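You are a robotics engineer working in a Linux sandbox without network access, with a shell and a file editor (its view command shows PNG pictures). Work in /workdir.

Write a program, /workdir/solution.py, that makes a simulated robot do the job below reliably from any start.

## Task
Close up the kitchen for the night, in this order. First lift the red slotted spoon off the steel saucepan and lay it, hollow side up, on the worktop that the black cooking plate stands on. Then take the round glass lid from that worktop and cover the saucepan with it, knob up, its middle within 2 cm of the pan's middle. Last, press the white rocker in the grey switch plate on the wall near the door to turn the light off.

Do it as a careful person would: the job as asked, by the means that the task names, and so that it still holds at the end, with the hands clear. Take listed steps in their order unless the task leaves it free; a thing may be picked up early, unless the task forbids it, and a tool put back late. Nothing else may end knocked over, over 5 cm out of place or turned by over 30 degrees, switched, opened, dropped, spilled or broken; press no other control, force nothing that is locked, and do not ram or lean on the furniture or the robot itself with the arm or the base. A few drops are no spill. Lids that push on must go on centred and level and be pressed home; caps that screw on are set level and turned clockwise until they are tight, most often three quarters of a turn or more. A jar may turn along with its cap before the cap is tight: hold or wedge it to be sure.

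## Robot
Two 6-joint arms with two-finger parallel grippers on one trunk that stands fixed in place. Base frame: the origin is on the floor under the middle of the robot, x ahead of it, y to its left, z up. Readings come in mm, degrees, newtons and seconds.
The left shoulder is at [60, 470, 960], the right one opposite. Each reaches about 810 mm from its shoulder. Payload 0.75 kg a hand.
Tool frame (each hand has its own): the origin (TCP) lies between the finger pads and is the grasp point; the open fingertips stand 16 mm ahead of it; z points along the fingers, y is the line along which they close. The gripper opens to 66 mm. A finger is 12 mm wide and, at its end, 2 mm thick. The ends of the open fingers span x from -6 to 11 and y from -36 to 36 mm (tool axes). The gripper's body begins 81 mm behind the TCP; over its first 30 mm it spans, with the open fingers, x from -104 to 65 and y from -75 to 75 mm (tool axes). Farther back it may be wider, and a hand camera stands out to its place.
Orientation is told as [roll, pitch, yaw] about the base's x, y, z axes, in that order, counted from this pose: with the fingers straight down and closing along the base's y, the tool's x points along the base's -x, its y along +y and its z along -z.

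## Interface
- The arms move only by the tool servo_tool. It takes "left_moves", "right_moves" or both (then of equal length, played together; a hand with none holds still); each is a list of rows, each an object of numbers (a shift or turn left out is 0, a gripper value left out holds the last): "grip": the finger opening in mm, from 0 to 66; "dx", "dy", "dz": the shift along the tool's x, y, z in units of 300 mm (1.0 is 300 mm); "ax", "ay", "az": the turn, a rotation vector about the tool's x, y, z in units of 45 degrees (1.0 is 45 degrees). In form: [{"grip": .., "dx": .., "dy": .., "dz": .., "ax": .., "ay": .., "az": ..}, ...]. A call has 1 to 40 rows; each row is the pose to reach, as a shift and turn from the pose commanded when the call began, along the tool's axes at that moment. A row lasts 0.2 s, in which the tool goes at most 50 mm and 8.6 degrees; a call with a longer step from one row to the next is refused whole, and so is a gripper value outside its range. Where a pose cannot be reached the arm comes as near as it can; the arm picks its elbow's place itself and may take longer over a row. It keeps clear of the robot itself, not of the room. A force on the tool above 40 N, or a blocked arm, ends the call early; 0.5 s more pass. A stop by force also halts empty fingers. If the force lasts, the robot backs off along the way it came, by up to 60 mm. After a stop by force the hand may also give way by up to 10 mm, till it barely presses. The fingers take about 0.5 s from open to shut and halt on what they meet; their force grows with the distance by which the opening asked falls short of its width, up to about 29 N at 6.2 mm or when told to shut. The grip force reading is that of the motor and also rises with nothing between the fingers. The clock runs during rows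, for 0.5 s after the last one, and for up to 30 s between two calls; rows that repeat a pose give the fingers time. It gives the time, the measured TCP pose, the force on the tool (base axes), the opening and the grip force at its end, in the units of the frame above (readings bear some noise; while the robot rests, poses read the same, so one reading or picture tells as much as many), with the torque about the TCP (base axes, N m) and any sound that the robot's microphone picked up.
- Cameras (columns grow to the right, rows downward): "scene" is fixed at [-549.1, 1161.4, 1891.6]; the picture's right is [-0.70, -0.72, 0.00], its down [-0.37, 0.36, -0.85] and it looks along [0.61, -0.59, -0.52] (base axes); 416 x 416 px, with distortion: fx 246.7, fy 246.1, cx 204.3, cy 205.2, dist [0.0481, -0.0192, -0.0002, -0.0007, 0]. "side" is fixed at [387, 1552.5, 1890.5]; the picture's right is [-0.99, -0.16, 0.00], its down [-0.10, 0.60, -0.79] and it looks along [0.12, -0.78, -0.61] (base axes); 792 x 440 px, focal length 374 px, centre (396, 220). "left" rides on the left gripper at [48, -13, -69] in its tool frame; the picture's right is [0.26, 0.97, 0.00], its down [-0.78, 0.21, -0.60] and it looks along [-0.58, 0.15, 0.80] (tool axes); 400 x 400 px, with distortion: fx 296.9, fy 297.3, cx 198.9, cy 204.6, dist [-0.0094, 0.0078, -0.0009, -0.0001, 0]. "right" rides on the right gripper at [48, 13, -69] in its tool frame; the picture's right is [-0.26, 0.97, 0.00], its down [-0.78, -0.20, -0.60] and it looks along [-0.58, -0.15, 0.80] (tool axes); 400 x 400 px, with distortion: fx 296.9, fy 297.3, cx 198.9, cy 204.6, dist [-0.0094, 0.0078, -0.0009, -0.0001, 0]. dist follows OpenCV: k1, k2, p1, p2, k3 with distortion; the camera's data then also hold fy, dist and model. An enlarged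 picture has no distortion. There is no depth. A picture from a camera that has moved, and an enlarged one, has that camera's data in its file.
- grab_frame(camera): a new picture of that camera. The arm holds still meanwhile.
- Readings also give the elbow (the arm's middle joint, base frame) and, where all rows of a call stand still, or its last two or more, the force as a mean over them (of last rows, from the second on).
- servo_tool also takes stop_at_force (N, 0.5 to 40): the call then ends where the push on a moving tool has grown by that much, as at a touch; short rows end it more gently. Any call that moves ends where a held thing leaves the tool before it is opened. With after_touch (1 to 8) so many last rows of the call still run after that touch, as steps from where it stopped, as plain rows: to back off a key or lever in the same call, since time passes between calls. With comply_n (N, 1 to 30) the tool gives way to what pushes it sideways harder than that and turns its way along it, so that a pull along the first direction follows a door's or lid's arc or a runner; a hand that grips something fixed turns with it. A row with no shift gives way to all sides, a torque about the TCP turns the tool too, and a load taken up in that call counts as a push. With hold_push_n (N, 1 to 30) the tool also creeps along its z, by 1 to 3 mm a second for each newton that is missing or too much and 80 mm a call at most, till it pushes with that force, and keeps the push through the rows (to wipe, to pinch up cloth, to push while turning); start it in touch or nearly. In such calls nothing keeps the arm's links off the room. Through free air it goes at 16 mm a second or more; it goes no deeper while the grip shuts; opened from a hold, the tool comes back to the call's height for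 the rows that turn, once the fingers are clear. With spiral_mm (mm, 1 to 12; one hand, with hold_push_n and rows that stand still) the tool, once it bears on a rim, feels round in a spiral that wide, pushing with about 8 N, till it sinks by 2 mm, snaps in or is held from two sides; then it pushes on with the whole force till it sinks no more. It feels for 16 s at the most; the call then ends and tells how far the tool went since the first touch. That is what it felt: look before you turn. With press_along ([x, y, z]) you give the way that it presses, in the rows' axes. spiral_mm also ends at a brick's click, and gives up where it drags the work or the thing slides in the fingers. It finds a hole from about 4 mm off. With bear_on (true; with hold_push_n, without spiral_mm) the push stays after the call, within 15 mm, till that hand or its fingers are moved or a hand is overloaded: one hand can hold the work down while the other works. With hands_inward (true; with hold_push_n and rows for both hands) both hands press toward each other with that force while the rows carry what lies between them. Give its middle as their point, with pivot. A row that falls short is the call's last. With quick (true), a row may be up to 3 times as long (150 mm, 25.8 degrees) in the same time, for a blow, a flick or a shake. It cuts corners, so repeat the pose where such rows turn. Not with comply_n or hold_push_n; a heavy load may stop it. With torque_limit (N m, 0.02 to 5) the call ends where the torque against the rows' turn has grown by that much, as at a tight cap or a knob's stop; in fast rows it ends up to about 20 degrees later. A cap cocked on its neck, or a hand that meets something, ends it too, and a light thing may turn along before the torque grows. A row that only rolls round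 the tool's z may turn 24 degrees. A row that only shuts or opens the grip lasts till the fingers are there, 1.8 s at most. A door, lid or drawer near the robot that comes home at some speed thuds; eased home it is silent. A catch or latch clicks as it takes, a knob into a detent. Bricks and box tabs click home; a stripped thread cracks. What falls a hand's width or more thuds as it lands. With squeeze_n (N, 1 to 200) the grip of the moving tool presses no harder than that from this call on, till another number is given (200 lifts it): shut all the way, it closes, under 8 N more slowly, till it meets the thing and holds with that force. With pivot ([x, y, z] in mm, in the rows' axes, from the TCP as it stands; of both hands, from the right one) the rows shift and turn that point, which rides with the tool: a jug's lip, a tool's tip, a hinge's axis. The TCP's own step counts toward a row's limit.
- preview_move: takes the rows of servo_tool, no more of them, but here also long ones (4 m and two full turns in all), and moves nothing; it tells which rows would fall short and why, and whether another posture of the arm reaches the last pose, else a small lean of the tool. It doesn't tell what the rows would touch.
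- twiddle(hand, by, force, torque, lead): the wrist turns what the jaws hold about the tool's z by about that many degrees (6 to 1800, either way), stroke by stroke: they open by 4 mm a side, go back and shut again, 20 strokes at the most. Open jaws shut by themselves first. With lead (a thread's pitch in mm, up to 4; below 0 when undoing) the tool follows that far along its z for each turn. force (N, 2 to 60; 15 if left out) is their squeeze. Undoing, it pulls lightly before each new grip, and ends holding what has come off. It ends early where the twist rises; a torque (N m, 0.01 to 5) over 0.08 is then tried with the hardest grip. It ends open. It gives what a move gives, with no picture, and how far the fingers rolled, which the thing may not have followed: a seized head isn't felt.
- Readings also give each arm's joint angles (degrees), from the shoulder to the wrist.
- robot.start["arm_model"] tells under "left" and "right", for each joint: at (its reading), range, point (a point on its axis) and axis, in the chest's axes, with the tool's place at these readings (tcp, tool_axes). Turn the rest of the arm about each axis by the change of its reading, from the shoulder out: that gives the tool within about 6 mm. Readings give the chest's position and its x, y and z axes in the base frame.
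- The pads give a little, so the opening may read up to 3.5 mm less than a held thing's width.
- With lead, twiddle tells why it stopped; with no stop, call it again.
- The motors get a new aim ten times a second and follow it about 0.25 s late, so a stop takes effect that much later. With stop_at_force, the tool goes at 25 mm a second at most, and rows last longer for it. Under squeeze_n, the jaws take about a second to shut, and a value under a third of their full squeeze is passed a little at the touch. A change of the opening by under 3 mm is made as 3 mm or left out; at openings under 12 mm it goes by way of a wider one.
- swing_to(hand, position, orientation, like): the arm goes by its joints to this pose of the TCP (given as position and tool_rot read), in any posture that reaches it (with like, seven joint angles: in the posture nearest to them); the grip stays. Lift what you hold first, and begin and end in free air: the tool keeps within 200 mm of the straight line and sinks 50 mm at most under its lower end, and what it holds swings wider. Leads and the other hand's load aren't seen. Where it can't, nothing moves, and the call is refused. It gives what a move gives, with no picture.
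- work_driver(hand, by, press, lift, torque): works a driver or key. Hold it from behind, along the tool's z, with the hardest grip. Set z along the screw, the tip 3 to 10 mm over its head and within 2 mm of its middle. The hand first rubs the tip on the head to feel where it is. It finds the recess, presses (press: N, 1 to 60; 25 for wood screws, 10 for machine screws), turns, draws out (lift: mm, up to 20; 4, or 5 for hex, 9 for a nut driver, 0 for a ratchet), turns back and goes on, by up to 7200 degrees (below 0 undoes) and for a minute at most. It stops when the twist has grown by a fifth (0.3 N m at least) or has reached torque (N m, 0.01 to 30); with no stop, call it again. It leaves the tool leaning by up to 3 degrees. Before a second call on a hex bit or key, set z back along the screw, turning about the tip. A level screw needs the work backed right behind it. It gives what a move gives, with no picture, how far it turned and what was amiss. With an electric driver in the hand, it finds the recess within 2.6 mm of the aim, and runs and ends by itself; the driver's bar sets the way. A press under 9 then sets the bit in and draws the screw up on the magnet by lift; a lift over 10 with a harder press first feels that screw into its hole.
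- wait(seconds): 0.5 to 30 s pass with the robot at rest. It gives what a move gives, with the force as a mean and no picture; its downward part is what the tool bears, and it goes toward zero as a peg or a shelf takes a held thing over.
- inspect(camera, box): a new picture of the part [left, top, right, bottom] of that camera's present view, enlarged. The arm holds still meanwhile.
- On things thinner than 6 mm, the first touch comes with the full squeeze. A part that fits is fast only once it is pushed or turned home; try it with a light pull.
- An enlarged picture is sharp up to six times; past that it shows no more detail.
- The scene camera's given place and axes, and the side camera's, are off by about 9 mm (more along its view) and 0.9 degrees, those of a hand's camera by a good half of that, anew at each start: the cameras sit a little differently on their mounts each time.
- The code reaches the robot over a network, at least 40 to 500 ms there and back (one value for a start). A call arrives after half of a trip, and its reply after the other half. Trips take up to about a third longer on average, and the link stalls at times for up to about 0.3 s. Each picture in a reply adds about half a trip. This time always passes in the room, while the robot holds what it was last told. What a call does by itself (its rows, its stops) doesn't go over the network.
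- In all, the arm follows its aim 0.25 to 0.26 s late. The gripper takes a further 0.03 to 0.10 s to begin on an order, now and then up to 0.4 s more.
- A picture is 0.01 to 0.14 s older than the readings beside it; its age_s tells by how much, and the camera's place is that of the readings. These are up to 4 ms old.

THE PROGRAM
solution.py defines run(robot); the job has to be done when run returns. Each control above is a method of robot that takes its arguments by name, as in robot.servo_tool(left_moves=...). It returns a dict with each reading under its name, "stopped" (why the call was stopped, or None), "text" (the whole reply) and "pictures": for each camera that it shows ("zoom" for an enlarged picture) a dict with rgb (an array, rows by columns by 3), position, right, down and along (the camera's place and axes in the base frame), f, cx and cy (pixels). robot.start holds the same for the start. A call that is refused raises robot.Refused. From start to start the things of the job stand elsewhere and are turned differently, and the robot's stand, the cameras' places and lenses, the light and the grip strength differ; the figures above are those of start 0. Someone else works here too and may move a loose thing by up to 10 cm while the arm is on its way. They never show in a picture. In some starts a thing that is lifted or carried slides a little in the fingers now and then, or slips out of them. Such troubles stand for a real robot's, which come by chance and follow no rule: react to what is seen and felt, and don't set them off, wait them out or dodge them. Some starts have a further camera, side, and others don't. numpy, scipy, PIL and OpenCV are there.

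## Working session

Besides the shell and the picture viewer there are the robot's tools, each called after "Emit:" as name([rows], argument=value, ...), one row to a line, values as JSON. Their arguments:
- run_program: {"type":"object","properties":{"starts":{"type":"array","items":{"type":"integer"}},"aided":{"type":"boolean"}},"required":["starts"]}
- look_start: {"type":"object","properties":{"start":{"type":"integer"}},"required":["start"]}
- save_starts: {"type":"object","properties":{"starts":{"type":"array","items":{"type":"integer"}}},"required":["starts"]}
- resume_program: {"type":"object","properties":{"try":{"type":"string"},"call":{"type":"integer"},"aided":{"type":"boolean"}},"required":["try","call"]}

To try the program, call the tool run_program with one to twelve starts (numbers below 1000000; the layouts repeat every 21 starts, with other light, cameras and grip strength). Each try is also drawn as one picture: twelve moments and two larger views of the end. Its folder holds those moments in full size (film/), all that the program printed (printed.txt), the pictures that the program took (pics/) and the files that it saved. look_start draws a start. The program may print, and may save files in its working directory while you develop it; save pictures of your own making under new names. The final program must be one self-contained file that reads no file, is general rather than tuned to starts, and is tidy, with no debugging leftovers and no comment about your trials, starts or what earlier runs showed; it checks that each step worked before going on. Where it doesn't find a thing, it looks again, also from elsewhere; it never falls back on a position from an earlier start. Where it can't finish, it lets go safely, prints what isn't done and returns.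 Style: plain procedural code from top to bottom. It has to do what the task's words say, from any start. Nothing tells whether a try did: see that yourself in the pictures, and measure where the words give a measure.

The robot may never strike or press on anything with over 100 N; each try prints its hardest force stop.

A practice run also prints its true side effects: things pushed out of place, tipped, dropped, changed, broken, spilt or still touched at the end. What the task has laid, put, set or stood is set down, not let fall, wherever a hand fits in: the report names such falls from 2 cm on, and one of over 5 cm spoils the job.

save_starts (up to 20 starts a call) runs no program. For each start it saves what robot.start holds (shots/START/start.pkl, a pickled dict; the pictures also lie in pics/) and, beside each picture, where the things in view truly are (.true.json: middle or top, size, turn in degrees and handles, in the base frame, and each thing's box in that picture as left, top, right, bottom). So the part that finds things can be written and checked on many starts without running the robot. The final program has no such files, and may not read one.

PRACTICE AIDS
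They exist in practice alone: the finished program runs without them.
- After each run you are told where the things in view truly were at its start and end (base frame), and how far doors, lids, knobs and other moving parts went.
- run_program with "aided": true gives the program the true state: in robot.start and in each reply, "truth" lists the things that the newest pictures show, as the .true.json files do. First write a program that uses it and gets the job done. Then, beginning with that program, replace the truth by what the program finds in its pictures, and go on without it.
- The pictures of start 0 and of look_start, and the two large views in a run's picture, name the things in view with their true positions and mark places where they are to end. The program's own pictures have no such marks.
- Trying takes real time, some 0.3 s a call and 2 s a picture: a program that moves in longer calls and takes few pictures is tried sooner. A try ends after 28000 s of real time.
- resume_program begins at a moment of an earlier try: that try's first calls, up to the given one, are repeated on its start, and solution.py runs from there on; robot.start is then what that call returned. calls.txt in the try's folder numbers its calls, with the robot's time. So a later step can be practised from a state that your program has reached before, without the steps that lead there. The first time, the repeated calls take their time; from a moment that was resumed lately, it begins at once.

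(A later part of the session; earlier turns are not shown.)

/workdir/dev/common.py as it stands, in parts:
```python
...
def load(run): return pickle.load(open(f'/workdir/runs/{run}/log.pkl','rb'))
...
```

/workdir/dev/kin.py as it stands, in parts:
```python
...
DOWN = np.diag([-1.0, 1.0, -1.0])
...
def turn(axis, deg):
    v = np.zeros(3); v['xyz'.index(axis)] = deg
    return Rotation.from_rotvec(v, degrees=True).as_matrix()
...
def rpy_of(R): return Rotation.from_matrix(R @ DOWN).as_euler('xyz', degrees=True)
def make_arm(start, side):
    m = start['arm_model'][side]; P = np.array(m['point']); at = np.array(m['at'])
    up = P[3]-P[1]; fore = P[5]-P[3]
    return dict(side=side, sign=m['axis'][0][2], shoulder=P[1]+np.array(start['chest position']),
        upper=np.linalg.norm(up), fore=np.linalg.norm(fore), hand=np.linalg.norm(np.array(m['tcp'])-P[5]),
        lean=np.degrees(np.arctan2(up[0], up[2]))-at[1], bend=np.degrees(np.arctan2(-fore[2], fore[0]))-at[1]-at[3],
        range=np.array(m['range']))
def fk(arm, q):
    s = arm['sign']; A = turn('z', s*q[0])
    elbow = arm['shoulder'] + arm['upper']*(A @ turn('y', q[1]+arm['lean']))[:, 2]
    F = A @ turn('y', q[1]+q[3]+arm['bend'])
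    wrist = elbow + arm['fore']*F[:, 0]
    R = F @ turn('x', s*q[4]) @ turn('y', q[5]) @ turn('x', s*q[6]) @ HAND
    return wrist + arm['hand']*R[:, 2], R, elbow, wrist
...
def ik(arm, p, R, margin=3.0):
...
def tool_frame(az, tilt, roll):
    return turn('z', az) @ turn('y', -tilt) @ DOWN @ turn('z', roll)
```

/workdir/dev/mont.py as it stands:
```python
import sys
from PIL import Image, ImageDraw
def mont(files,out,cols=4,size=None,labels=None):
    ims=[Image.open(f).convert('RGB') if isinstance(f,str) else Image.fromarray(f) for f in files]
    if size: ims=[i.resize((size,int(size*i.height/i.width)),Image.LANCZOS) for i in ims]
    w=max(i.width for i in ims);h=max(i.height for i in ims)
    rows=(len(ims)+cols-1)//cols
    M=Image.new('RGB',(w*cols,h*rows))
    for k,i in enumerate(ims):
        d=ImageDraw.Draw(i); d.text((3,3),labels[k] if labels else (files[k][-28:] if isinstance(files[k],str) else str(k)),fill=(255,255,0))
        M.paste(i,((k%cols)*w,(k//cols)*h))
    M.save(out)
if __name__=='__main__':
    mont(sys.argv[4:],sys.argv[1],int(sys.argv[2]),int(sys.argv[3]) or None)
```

View /tmp/m.png

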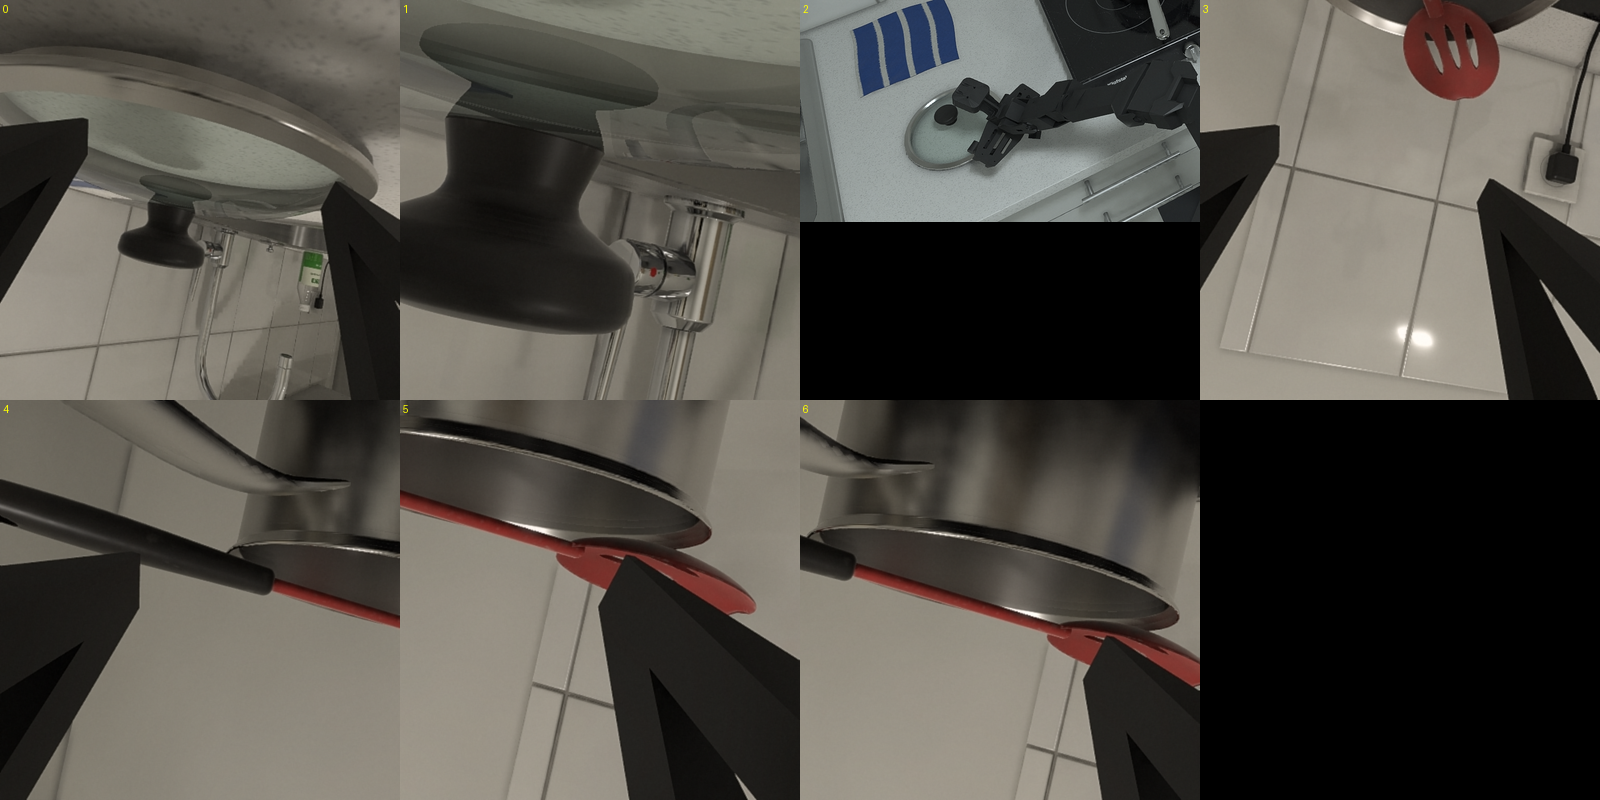

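```bash
cd /workdir; cat > dev/motion.py <<'E'
LAG = [[0.2, 2.0, 0, 0.8, 0.2, 0.5, 0.2], [-0.2, 0.2, 0, -0.2, -0.2, -0.3, -0.2]]
def wake(robot, side):
    arm = make_arm(robot.start, side)
    arm.update(robot=robot, off=np.zeros(7), lag=np.array(LAG), way=np.zeros(7, int))
    note(arm, robot.start)
    arm['cmd'] = arm['q'] - arm['lag'].mean(0)
    return arm
def note(arm, reply):
    side = arm['side']
    arm['q'] = np.array(reply[side + '_joint angles'], float)
    arm['width'] = reply[side + '_gripper_width']
    arm['force'] = np.array(reply[side + '_ft_force'], float)
    arm['reply'] = reply
def pose(arm):
    return fk(arm, arm['q'] + arm['off'])[:2]
def joints(arm):
    return arm['q'] + arm['off']
def nearest(arm, p, R, like, margin=2.0):
    found = ik(arm, p, R, margin)
    return min(found, key=lambda q: abs(q - like).max()) if found else None
def angle(A, B):
    return np.degrees(Rotation.from_matrix(A.T @ B).magnitude())
def blend(arm, a, b, step=20.0):
    (p, A), (s, B) = fk(arm, a)[:2], fk(arm, b)[:2]
    n = int(max(1, np.ceil(np.linalg.norm(s - p) / step), np.ceil(abs(b - a).max() * 4 / step)))
    return [a + (b - a) * (k + 1) / n for k in range(n)]
def line(arm, q, p, R=None, step=15.0):
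    p0, R0 = fk(arm, q)[:2]
    spin = np.zeros(3) if R is None else Rotation.from_matrix(R0.T @ R).as_rotvec()
    n = int(max(1, np.ceil(np.linalg.norm(p - p0) / step), np.ceil(np.degrees(np.linalg.norm(spin)) * 5 / step)))
    out = []
    for k in range(1, n + 1):
        nxt = nearest(arm, p0 + (p - p0) * k / n, R0 @ Rotation.from_rotvec(spin * k / n).as_matrix(), q)
        if nxt is None or abs(nxt - q).max() > 30:
            return None
        q = nxt
        out.append(q)
    return out
def send(arm, cmds, **options):
    fine, last = [], arm['cmd']
    for c in cmds:
        n = 1
        while True:
            part = [last + (c - last) * k / n for k in range(n + 1)]
            ends = [fk(arm, q)[:2] for q in part]
            if all(np.linalg.norm(b[0] - a[0]) < 44 and angle(a[1], b[1]) < 7.5 for a, b in zip(ends, ends[1:])):
                break
            n += 1
        fine += part[1:]
        last = c
    for k in range(0, len(fine), 40):
        p0, R0 = fk(arm, arm['cmd'])[:2]
        rows = []
        for c in fine[k:k + 40]:
            p, R = fk(arm, c)[:2]
            values = np.r_[R0.T @ (p - p0) / 300, Rotation.from_matrix(R0.T @ R).as_rotvec(degrees=True) / 45]
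            rows.append(dict(zip(('dx', 'dy', 'dz', 'ax', 'ay', 'az'), map(float, values))))
        reply = arm['robot'].servo_tool(**{arm['side'] + '_moves': rows}, **options)
        note(arm, reply); keep('send', reply, cmd=c)
        arm['cmd'] = c
        if reply['stopped']:
            arm['cmd'] = arm['q'] - arm['lag'][arm['way'], range(7)]
            return reply['stopped']
def follow(arm, path, free=True, **options):
    start, last, cmds = arm['q'].copy(), arm['q'].copy(), []
    lag = arm['q'] - arm['cmd']
    turned = arm['q'].copy()
    for q in path:
        q = q - arm['off']
        way = np.where(q - last > 0.1, 1, np.where(q - last < -0.1, 0, arm['way']))
        flip = way != arm['way']
        turned[flip] = last[flip]
        lag = np.where(flip, arm['lag'][way, range(7)], lag)
        last = np.where(abs(q - last) > 0.1, q, last)
        arm['way'] = way
        cmds.append(q - lag)
    stopped = send(arm, cmds, **options)
    if free and not stopped:
        for j in np.flatnonzero(abs(arm['q'] - turned) > 1.0):
            arm['lag'][arm['way'][j], j] = arm['q'][j] - arm['cmd'][j]
    return stopped
def go(arm, path, close=2.5, **options):
    stopped = follow(arm, path, **options)
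    for _ in range(2):
        if stopped or np.linalg.norm(pose(arm)[0] - fk(arm, path[-1])[0]) < close:
            break
        stopped = follow(arm, path[-1:], **options)
    return stopped
def swing(arm, q):
    way = (q - joints(arm) > 0).astype(int)
    cmd = q - arm['off'] - arm['lag'][way, range(7)]
    p, R = fk(arm, cmd)[:2]
    reply = arm['robot'].swing_to(hand=arm['side'], position=p.tolist(), orientation=rpy_of(R).tolist(), like=cmd.tolist())
    note(arm, reply); keep('swing', reply, cmd=cmd)
    arm['cmd'], arm['way'] = cmd, way
    return reply['stopped']
def grip(arm, width, rows=3, **options):
    reply = arm['robot'].servo_tool(**{arm['side'] + '_moves': [{'grip': float(width)}] * rows}, **options)
    note(arm, reply); keep('grip', reply)
    return arm['width']
E
cat > dev/util.py <<'E'
import pickle, time
LOG=[]
def keep(tag,r,**kw):
    d=dict(r); d.update(kw); d['tag']=tag; LOG.append(d); return r
def dump(): pickle.dump(LOG,open('log.pkl','wb'))
def truth(r): return {t['name']:t for t in r['truth']}
E
cat > dev/a1.py <<'E'
np.set_printoptions(precision=1,suppress=True,linewidth=200)
T={}
def see(arm,tag='pic',side=True):
    r=keep(tag,arm['robot'].grab_frame(camera=arm['side']),q=arm['q'].copy(),width=arm['width']); T.update(truth(r))
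def upd():
    for l in LOG[-3:]:
        if 'truth' in l: T.update(truth(l))
def say(tag,arm,name):
    upd(); t=T[name]; r=arm['reply']
    print(tag,'tcp',pose(arm)[0],'w',arm['width'],'gf',r['left_finger_force'],'F',arm['force'],'|',t['centre'],t['yaw'],t['tilt'],t['foot_top_z'],r['stopped'] or '',[l for l in r['text'].split('\n') if 'sound' in l.lower() or 'heard' in l.lower()])
def zoomside(robot,P,half):
    pic=robot.start['pictures']['side']; d=np.array(P)-pic['position']; z=d@pic['along']
    u=pic['cx']+pic['f']*(d@pic['right'])/z; v=pic['cy']+pic['f']*(d@pic['down'])/z; h=half*pic['f']/z
    T.update(truth(keep('zoom',robot.inspect(camera='side',box=[int(max(0,u-h*1.8)),int(max(0,v-h)),int(min(792,u+h*1.8)),int(min(440,v+h))]))))
UP=np.array([0,0,1.])
def unit(a): return np.array([np.cos(np.radians(a)),np.sin(np.radians(a)),0])
def cost_q(q): return abs(q[4])*.02+max(0,abs(q[6])-150)*.2+max(0,25-abs(q[5]))*.1+max(0,35-q[3])*.3
def spoon_plan(L,S):
    t=T['slotted spoon']; c=np.array(t['centre']); yaw=t['yaw']; best=None
    for s in S:
        for flip in (0,180):
            for tilt in range(-30,41,10):
                for side in range(-30,31,10):
                    R=turn('z',yaw+flip)@turn('y',-tilt)@turn('x',side)@DOWN
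                    p=c+s*unit(yaw); p[2]=1073; p=p-R[:,2]*7
                    for q in ik(L,p,R,5):
                        if abs(q[0])>90: continue
                        pre=line(L,q,p-R[:,2]*30+UP*10-unit(-q[0])*20)
                        if pre is None: continue
                        k=abs(tilt)*.05+abs(side)*.3+cost_q(q)+cost_q(pre[-1])+S.index(s)*3
                        if best is None or k<best[0]: best=(k,s,flip,tilt,side,q,pre)
    return best
def do_spoon(L,S):
    k,s,flip,tilt,side,q,pre=spoon_plan(L,S); print('spoon plan',s,flip,tilt,side,q)
    p,R=fk(L,q)[:2]
    high=nearest(L,p-unit(-q[0])*110+UP*90,R,q)
    swing(L,high); see(L); say('high',L,'slotted spoon')
    k,s,flip,tilt,side,q,pre=spoon_plan(L,S); p,R=fk(L,q)[:2]
    go(L,blend(L,joints(L),pre[-1])); see(L); say('pre',L,'slotted spoon')
    k,s,flip,tilt,side,q2,pre=spoon_plan(L,S)
    if abs(q2-q).max()>2:
        print('moved'); q=q2; p,R=fk(L,q)[:2]; go(L,blend(L,joints(L),pre[-1])); see(L); say('pre',L,'slotted spoon')
    grip(L,46)
    go(L,line(L,joints(L),p,R,8)); see(L); say('at',L,'slotted spoon')
    grip(L,0,5); see(L); say('shut',L,'slotted spoon'); zoomside(L['robot'],p,150)
    go(L,line(L,joints(L),p+UP*35-unit(-q[0])*15,R,8)); see(L); say('lift',L,'slotted spoon')
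    pl=np.array(T['induction plate']['centre']); best=None; lid=np.array(T['saucepan lid']['centre'])
    for x in range(-130,140,20):
      for y in range(195,560,20):
        for yaw in range(0,360,15):
            c=np.array([pl[0]+x,pl[1]+y,919.]); P=c+np.outer(np.linspace(-162,162,12),unit(yaw))
            cl=min((np.linalg.norm((P-lid)[:,:2],axis=1)-90).min(),(P[:,1]-pl[1]-145).min(),(pl[1]+590-P[:,1]).min(),(P[:,0]-pl[0]+285).min(),np.maximum(pl[0]+40-P[:,0],pl[1]+310-P[:,1]).min(),(pl[0]+190-P[:,0]).min())
            if cl<45: continue
            R2=turn('z',yaw+flip)@turn('y',-tilt)@turn('x',side/2)@DOWN; p2=c+s*unit(yaw)-R2[:,2]*7
            g=nearest(L,p2,R2,q,5); g2=nearest(L,p2+UP*200-unit(-q[0])*30,R2,q,5)
            if g is None or g2 is None or abs(g-g2).max()>60: continue
            k=-min(cl,80)*.1+abs(g2-q).max()*.03+cost_q(g)+cost_q(g2)-min(p2[1]-pl[1]-145,100)*.1
            if best is None or k<best[0]: best=(k,x,y,yaw,cl,g,g2)
    k,x,y,yaw,cl,g,g2=best; print('place',x,y,yaw,cl,g)
    p2,R2=fk(L,g)[:2]
    go(L,blend(L,joints(L),g2),close=8); see(L); say('over',L,'slotted spoon')
    go(L,line(L,joints(L),p2+UP*25,R2)); see(L); say('low',L,'slotted spoon')
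    for h in (10,3,-4):
        follow(L,line(L,joints(L),p2+UP*h,R2,5),free=False); see(L); say('h%d'%h,L,'slotted spoon')
    zoomside(L['robot'],p2,150)
    grip(L,36,5); see(L); say('open',L,'slotted spoon')
    go(L,line(L,joints(L),p2+UP*80,R2),close=8); grip(L,66); go(L,line(L,joints(L),fk(L,g2)[0],R2),close=8); see(L); say('away',L,'slotted spoon')
def lid_plan(L,roll):
    t=T['saucepan']; pan=np.array(t['centre'])-83*unit(t['yaw']); pan[2]=1106; lid=np.array(T['saucepan lid']['handles'][0])
    for tilt in range(20,70,5):
        out=[]
        for P in (lid,pan):
            d=P-L['shoulder']; az=np.degrees(np.arctan2(d[1],d[0]))
            best=None
            for da in ((0,) if roll==0 else (-25,-15,15,25)):
                R=tool_frame(az+da,tilt,roll); 
                for q in ik(L,P-R[:,2]*3,R,4):
                    if abs(q[0])>90 or q[3]<28 or abs(q[4])>100 or (out and abs(q[6]-out[0][6])>100): continue
                    if line(L,q,P+UP*40-unit(az)*15) is None: continue
                    if best is None or cost_q(q)<cost_q(best): best=q
            if best is None: break
            out.append(best)
        if len(out)==2: return tilt,out[0],out[1]
def do_lid(L,roll):
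    tilt,q,g=lid_plan(L,roll); print('lid plan',tilt,q,g)
    p,R=fk(L,q)[:2]
    swing(L,nearest(L,p-unit(-q[0])*100+UP*170,R,q)); see(L); say('high',L,'saucepan lid')
    tilt,q,g=lid_plan(L,roll); p,R=fk(L,q)[:2]
    go(L,line(L,joints(L),p-R[:,2]*60,R)); see(L); say('pre',L,'saucepan lid')
    tilt,q2,g=lid_plan(L,roll)
    if abs(q2-q).max()>2:
        print('moved'); q=q2; p,R=fk(L,q)[:2]; go(L,line(L,joints(L),p-R[:,2]*60,R)); see(L); say('pre',L,'saucepan lid')
    go(L,line(L,joints(L),p,R,8)); see(L); say('at',L,'saucepan lid')
    grip(L,0,5); see(L); say('shut',L,'saucepan lid'); zoomside(L['robot'],p,150)
    go(L,line(L,joints(L),p+UP*30,R,8)); see(L); say('lift',L,'saucepan lid')
    p2,R2=fk(L,g)[:2]
    go(L,line(L,joints(L),np.r_[(p-unit(-q[0])*70)[:2],p2[2]+60],R),close=8); see(L); say('up',L,'saucepan lid')
    go(L,blend(L,joints(L),nearest(L,p2+UP*70-unit(-g[0])*120,R2,g)),close=8); see(L); say('before',L,'saucepan lid'); say('  ',L,'saucepan')
    go(L,line(L,joints(L),p2+UP*35-unit(-g[0])*10,R2)); see(L); say('over',L,'saucepan lid'); say('  ',L,'saucepan')
    for h in (15,5,-5):
        follow(L,line(L,joints(L),p2+UP*h,R2,5),free=False); see(L); say('h%d'%h,L,'saucepan lid')
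    zoomside(L['robot'],p2,150)
    grip(L,66,5); see(L); say('open',L,'saucepan lid')
    go(L,line(L,joints(L),p2-R2[:,2]*60,R2),close=8); go(L,line(L,joints(L),p2+UP*100-unit(-g[0])*150,R2),close=8); see(L); say('away',L,'saucepan lid')
    t=T['saucepan']; print('pan',np.array(t['centre'])-83*unit(t['yaw']))
def run(robot):
    keep('start',robot.start); T.update(truth(robot.start)); L=wake(robot,'left')
    try:
        swing(L,nearest(L,np.array([330.,470,1230]),tool_frame(0,20,0),joints(L)))
        do_spoon(L,SPOON_S); do_lid(L,LID_ROLL)
        print(L['lag'])
    except Exception as e:
        import traceback; traceback.print_exc()
    dump()
SPOON_S=[-90,-20,20,45]; LID_ROLL=0
E
cat dev/kin.py dev/util.py dev/motion.py dev/a1.py > solution.py
```

```text
(no output)
```

Emit:
run_program(starts=[2], aided=true)

```text
start 2: the program ran to its end; ended at 67 s after 62 calls; force stops 0; side effects: none; picture: runs/006_start2/film.png
truly, at the start (base frame, mm): slotted spoon middle [592.0, 418.0, 1078.0], turned 31.0 degrees; right sink unit worktop top [588.0, 678.0, 910.0], turned -90.0 degrees; saucepan lid middle [489.0, 870.0, 939.0], turned -93.0 degrees; saucepan middle [530.0, 443.0, 1024.0], turned 171.0 degrees; light switch rocker middle [0.0, -635.0, 1243.0], turned to 7.0 degrees (shut -7.0, open 7.0); induction plate heat dial middle [397.0, 420.0, 947.0], turned to 210.0 degrees (shut 210.0, open 0.0); induction plate middle [573.0, 500.0, 942.0], turned -90.0 degrees
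truly, at the end (base frame, mm): slotted spoon middle [525.0, 716.0, 922.0], turned -1.0 degrees; right sink unit worktop top [588.0, 678.0, 910.0], turned -90.0 degrees; saucepan lid middle [604.0, 435.0, 1091.0], turned -141.0 degrees; saucepan middle [522.0, 440.0, 1024.0], turned 176.0 degrees; light switch rocker middle [0.0, -635.0, 1243.0], turned to 7.0 degrees (shut -7.0, open 7.0); induction plate middle [573.0, 500.0, 942.0], turned -90.0 degrees; induction plate heat dial middle [397.0, 420.0, 947.0], turned to 210.0 degrees (shut 210.0, open 0.0); induction plate cord middle [826.0, 669.0, 945.0]; induction plate plug middle [879.0, 700.0, 1080.0], turned -90.0 degrees; top sink unit drawer middle [525.0, 621.0, 787.0], slid to 0.0 (shut 0.0, open 475.0)
truly, parts that move: light switch rocker turns from -7 (shut) to 7 (open) degrees: 7 at the start, 7 to 7 on the way, 7 at the end; induction plate heat dial turns from 210 (shut) to 0 (open) degrees: 210 at the start, 210 to 210 on the way, 210 at the end; top sink unit drawer slides from 0 (shut) to 475 (open) mm: 0 at the start, 0 to 0 on the way, 0 at the end; second sink unit drawer slides from 0 (shut) to 475 (open) mm: 0 at the start, 0 to 0 on the way, 0 at the end
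1.0 0 [910.0, 933.0]  []
away tcp [ 404.   720.1 1126.7] w 66.1 gf 0.1 F [-17.5 -13.4 -13.7] | [525.0, 716.0, 922.0] -1.0 0 [910.0, 933.0]  []
lid plan 20 [-43.   34.2   0.   60.   -0.   65.8   0. ] [ 4.1 30.7  0.  37.9  0.  91.3 -0. ]
high tcp [ 414.5  801.2 1133.3] w 66.1 gf 0.1 F [18.  15.8 12.9] | [489.0, 870.0, 939.0] -93.0 0 [910.0, 968.0]  []
pre tcp [ 472.7  853.8 1018.8] w 66.1 gf 0.1 F [18.1 16.7  2.7] | [489.0, 870.0, 939.0] -93.0 0 [910.0, 968.0]  []
at tcp [488.2 869.1 964. ] w 66.1 gf 0.1 F [-2.9 -2.5  3.8] | [489.0, 870.0, 939.0] -93.0 0 [910.0, 968.0]  []
shut tcp [489.8 868.3 963.7] w 37.4 gf 23.9 F [3.5 3.9 6.9] | [488.0, 872.0, 939.0] -93.0 0 [910.0, 968.0]  []
lift tcp [488.7 870.1 995.5] w 37.4 gf 24.1 F [ -6.6  -5.3 -10. ] | [488.0, 873.0, 970.0] -94.0 0 [941.0, 1000.0]  []
up tcp [ 437.7  820.6 1167.9] w 37.4 gf 23.5 F [-21.5 -18.5 -23.6] | [438.0, 823.0, 1143.0] -96.0 1 [1112.0, 1174.0]  []
before tcp [ 493.1  439.3 1175.8] w 37.1 gf 23.0 F [22.2 -1.9 12.5] | [491.0, 440.0, 1153.0] -142.0 3 [1117.0, 1189.0]  []
   tcp [ 493.1  439.3 1175.8] w 37.1 gf 23.0 F [22.2 -1.9 12.5] | [530.0, 443.0, 1024.0] 171.0 0 [975.0, 1072.0]  []
over tcp [ 600.9  430.5 1144.6] w 37.1 gf 23.1 F [18.5 -1.4  3.3] | [600.0, 434.0, 1122.0] -142.0 4 [1085.0, 1158.0]  []
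   tcp [ 600.9  430.5 1144.6] w 37.1 gf 23.1 F [18.5 -1.4  3.3] | [530.0, 443.0, 1024.0] 171.0 0 [975.0, 1072.0]  []
h15 tcp [ 609.9  429.5 1127. ] w 37.1 gf 22.9 F [32.9 -2.  15. ] | [608.0, 434.0, 1103.0] -142.0 8 [1059.0, 1148.0]  []
h5 tcp [ 611.7  429.7 1119.2] w 37.1 gf 23.0 F [35.5 -1.7 17.6] | [607.0, 433.0, 1096.0] -142.0 4 [1060.0, 1131.0]  []
h-5 tcp [ 609.2  431.1 1115.1] w 37.1 gf 23.2 F [31.  -2.4 19.9] | [604.0, 434.0, 1092.0] -141.0 1 [1060.0, 1124.0]  []
open tcp [ 608.3  431.6 1113.6] w 65.8 gf 0.1 F [15.9 -0.6  8.1] | [604.0, 435.0, 1091.0] -141.0 0 [1061.0, 1121.0]  []
Traceback (most recent call last):
  File "solution.py", line 259, in run
    do_spoon(L,SPOON_S); do_lid(L,LID_ROLL)
                         ~~~~~~^^^^^^^^^^^^
  File "solution.py", line 253, in do_lid
    go(L,line(L,joints(L),p2-R2[:,2]*60,R2),close=8); go(L,line(L,joints(L),p2+UP*100-unit(-g[0])*150,R2),close=8); see(L); say('away',L,'saucepan lid')
    ~~^^^^^^^^^^^^^^^^^^^^^^^^^^^^^^^^^^^^^^^^^^^^^^
  File "solution.py", line 132, in go
    stopped = follow(arm, path, **options)
  File "solution.py", line 117, in follow
    for q in path:
             ^^^^
TypeError: 'NoneType' object is not iterable
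```

```bash
cd /workdir; head -22 runs/006_start2/printed.txt; python3 - <<'E'
import sys; sys.path.insert(0,'dev')
from common import *
L=load('006_start2')
z=[list(l['pictures'].values())[0]['rgb'] for l in L if l['tag'] in('zoom','pic')]
z=[cv2.resize(i[:,176:616],(400,400)) if i.shape[1]>400 else i for i in z]
mont(z,'/tmp/m.png',7,230)
print([l['text'] for l in L if l['tag']=='grip'][1])
E
```

```text
spoon plan -90 0 0 0 [ 12.2  23.2   0.   53.8  -0.  103.   43.2]
high tcp [ 406.5  394.9 1170.7] w 66.1 gf 0.0 F [-15.    3.4 -16. ] | [592.0, 418.0, 1078.0] 31.0 1 [1064.0, 1092.0]  []
pre tcp [ 496.1  376.7 1120.1] w 66.1 gf 0.0 F [ -5.7   0.5 -10.7] | [592.0, 418.0, 1078.0] 31.0 1 [1064.0, 1092.0]  []
at tcp [ 514.   372.7 1079.9] w 46.1 gf 0.1 F [ 5.  -0.9  8.2] | [592.0, 418.0, 1078.0] 31.0 1 [1064.0, 1092.0]  []
shut tcp [ 514.3  372.2 1076.7] w 22.3 gf 23.8 F [12.2 -2.  13. ] | [591.0, 419.0, 1081.0] 30.0 4 [1059.0, 1103.0]  []
lift tcp [ 500.2  374.4 1115.3] w 22.3 gf 24.4 F [  0.4   0.8 -10.5] | [578.0, 420.0, 1120.0] 30.0 4 [1097.0, 1143.0]  []
place -50 215 0 65.33405750667688 [-33.3  20.6   0.   87.7  -0.   71.7 -33.3]
over tcp [ 403.4  719.4 1128.2] w 22.6 gf 23.4 F [18.4 12.2  9.8] | [496.0, 717.0, 1124.0] -3.0 4 [1109.0, 1138.0]  []
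low tcp [434.  715.6 952.9] w 22.3 gf 24.4 F [1.5 2.3 6.1] | [525.0, 714.0, 936.0] -1.0 9 [901.0, 971.0]  []
h10 tcp [433.6 714.3 935.4] w 22.3 gf 24.1 F [2.2 2.8 6.2] | [525.0, 713.0, 927.0] -1.0 5 [905.0, 948.0]  []
h3 tcp [433.6 715.3 929.5] w 22.3 gf 23.9 F [4.3 2.5 5.5] | [525.0, 714.0, 924.0] -1.0 5 [906.0, 941.0]  []
h-4 tcp [433.3 716.  927.2] w 22.3 gf 24.1 F [ 3.1  1.4 14.7] | [525.0, 715.0, 923.0] -1.0 5 [907.0, 939.0]  []
open tcp [433.5 713.1 927.3] w 34.8 gf 0.1 F [ 5.4  1.2 17.8] | [525.0, 716.0, 922.0] -1.0 0 [910.0, 933.0]  []
away tcp [ 404.   720.1 1126.7] w 66.1 gf 0.1 F [-17.5 -13.4 -13.7] | [525.0, 716.0, 922.0] -1.0 0 [910.0, 933.0]  []
lid plan 20 [-43.   34.2   0.   60.   -0.   65.8   0. ] [ 4.1 30.7  0.  37.9  0.  91.3 -0. ]
high tcp [ 414.5  801.2 1133.3] w 66.1 gf 0.1 F [18.  15.8 12.9] | [489.0, 870.0, 939.0] -93.0 0 [910.0, 968.0]  []
pre tcp [ 472.7  853.8 1018.8] w 66.1 gf 0.1 F [18.1 16.7  2.7] | [489.0, 870.0, 939.0] -93.0 0 [910.0, 968.0]  []
at tcp [488.2 869.1 964. ] w 66.1 gf 0.1 F [-2.9 -2.5  3.8] | [489.0, 870.0, 939.0] -93.0 0 [910.0, 968.0]  []
shut tcp [489.8 868.3 963.7] w 37.4 gf 23.9 F [3.5 3.9 6.9] | [488.0, 872.0, 939.0] -93.0 0 [910.0, 968.0]  []
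lift tcp [488.7 870.1 995.5] w 37.4 gf 24.1 F [ -6.6  -5.3 -10. ] | [488.0, 873.0, 970.0] -94.0 0 [941.0, 1000.0]  []
up tcp [ 437.7  820.6 1167.9] w 37.4 gf 23.5 F [-21.5 -18.5 -23.6] | [438.0, 823.0, 1143.0] -96.0 1 [1112.0, 1174.0]  []
before tcp [ 493.1  439.3 1175.8] w 37.1 gf 23.0 F [22.2 -1.9 12.5] | [491.0, 440.0, 1153.0] -142.0 3 [1117.0, 1189.0]  []
time: 11.3
left_position: [514.4, 372.5, 1076.2]
left_tool_rot: [0.3, 0.4, 31.3]
left_ft_force: [12.2, -2.0, 13.0]
left_mean force: [5.81, -1.04, 9.73]
left_ft_torque: [0.21, 0.38, 0.01]
left_gripper_width: 22.3
left_finger_force: 23.8
left_joint angles: [12.1, 23.3, 0.0, 54.3, 0.1, 102.9, 43.3]
left_elbow: [230.2, 433.9, 1212.1]
right_position: [300.9, -470.1, 1158.2]
right_tool_rot: [-0.2, 0.4, -0.1]
right_ft_force: [0.1, -0.9, 0.4]
right_mean force: [-0.32, -0.86, -0.01]
right_ft_torque: [0.03, 0.02, 0.04]
right_gripper_width: 66.1
right_finger_force: 0.1
right_joint angles: [0.2, -19.2, 0.0, 90.7, -0.3, 108.9, 0.1]
right_elbow: [17.9, -470.0, 1263.0]
left joints allow a turn about the tool's z of: [210.0, -130.0]
chest position: [-0.1, -0.1, 960.1]
chest axes: [[1.0, 0.0, 0.0001], [0.0, 1.0, 0.0], [-0.0001, 0.0, 1.0]]
```

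View /tmp/m.png

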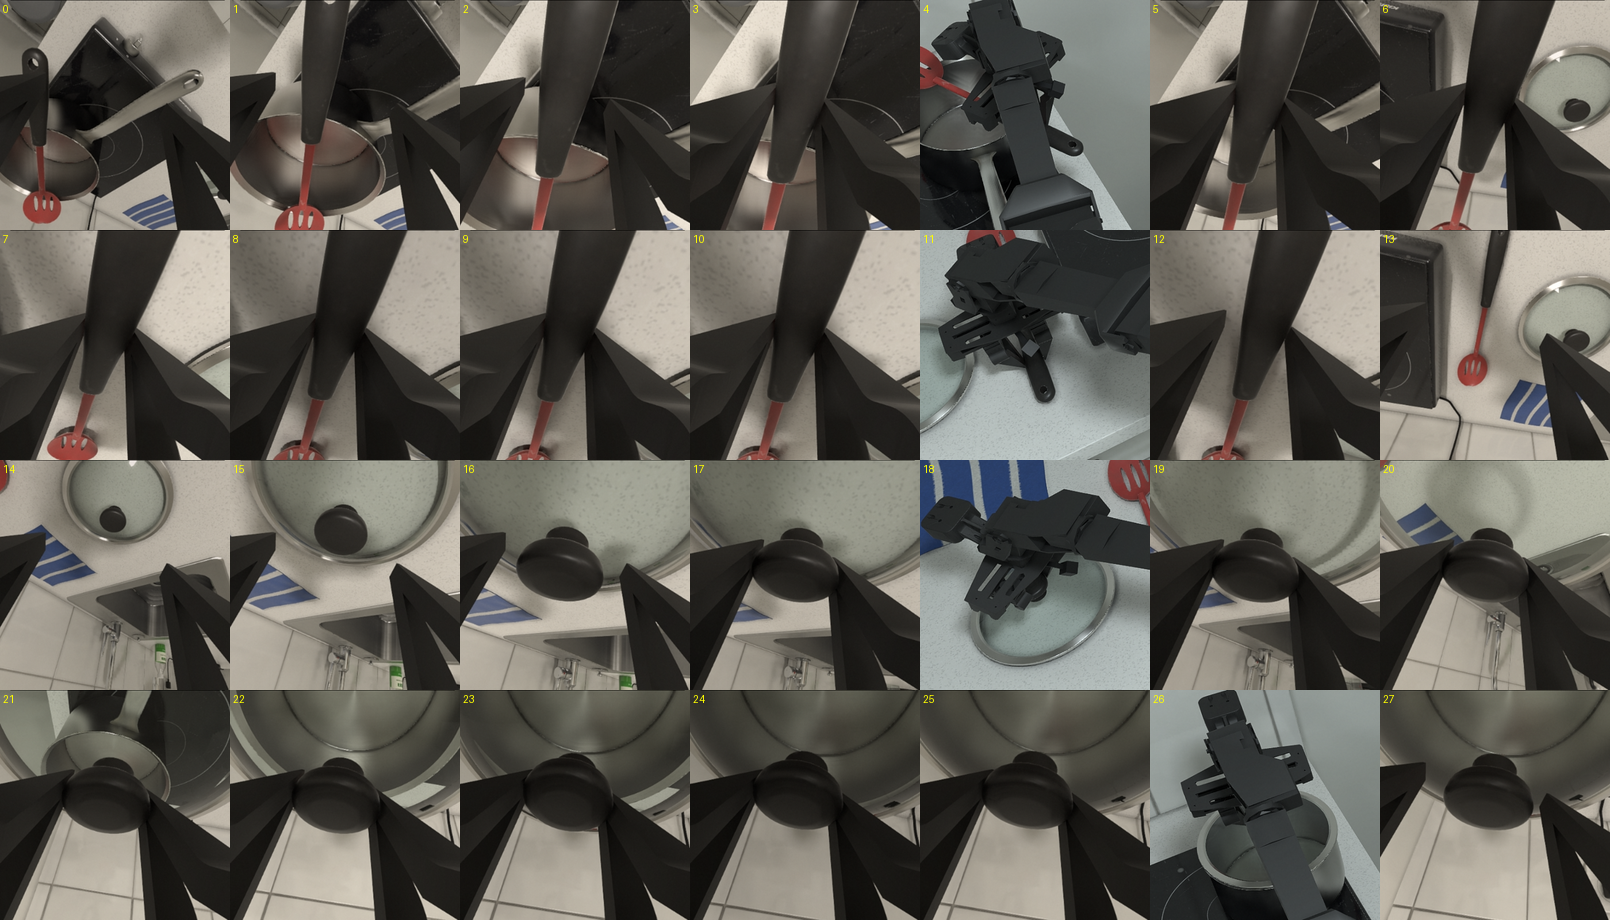

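```bash
cd /workdir; python3 - <<'E'
s=open('dev/a1.py').read()
s=s.replace("go(L,line(L,joints(L),p2-R2[:,2]*60,R2),close=8); go(L,line(L,joints(L),p2+UP*100-unit(-g[0])*150,R2),close=8)","go(L,line(L,joints(L),p2+UP*35-unit(-g[0])*30,R2),close=8); go(L,line(L,joints(L),p2+UP*100-unit(-g[0])*150,R2),close=8)")
s=s.replace("SPOON_S=[-90,-20,20,45]","SPOON_S=[-25,0,20,45]")
s=s.replace("""    print(tag,'tcp'""","""    if name!='saucepan' or 1: print(tag,'tcp'""")
s=s.replace("for h in (15,5,-5)","for h in (15,7,0)")
open('dev/a1.py','w').write(s)
E
cat dev/kin.py dev/util.py dev/motion.py dev/a1.py > solution.py
```

```text
(no output)
```

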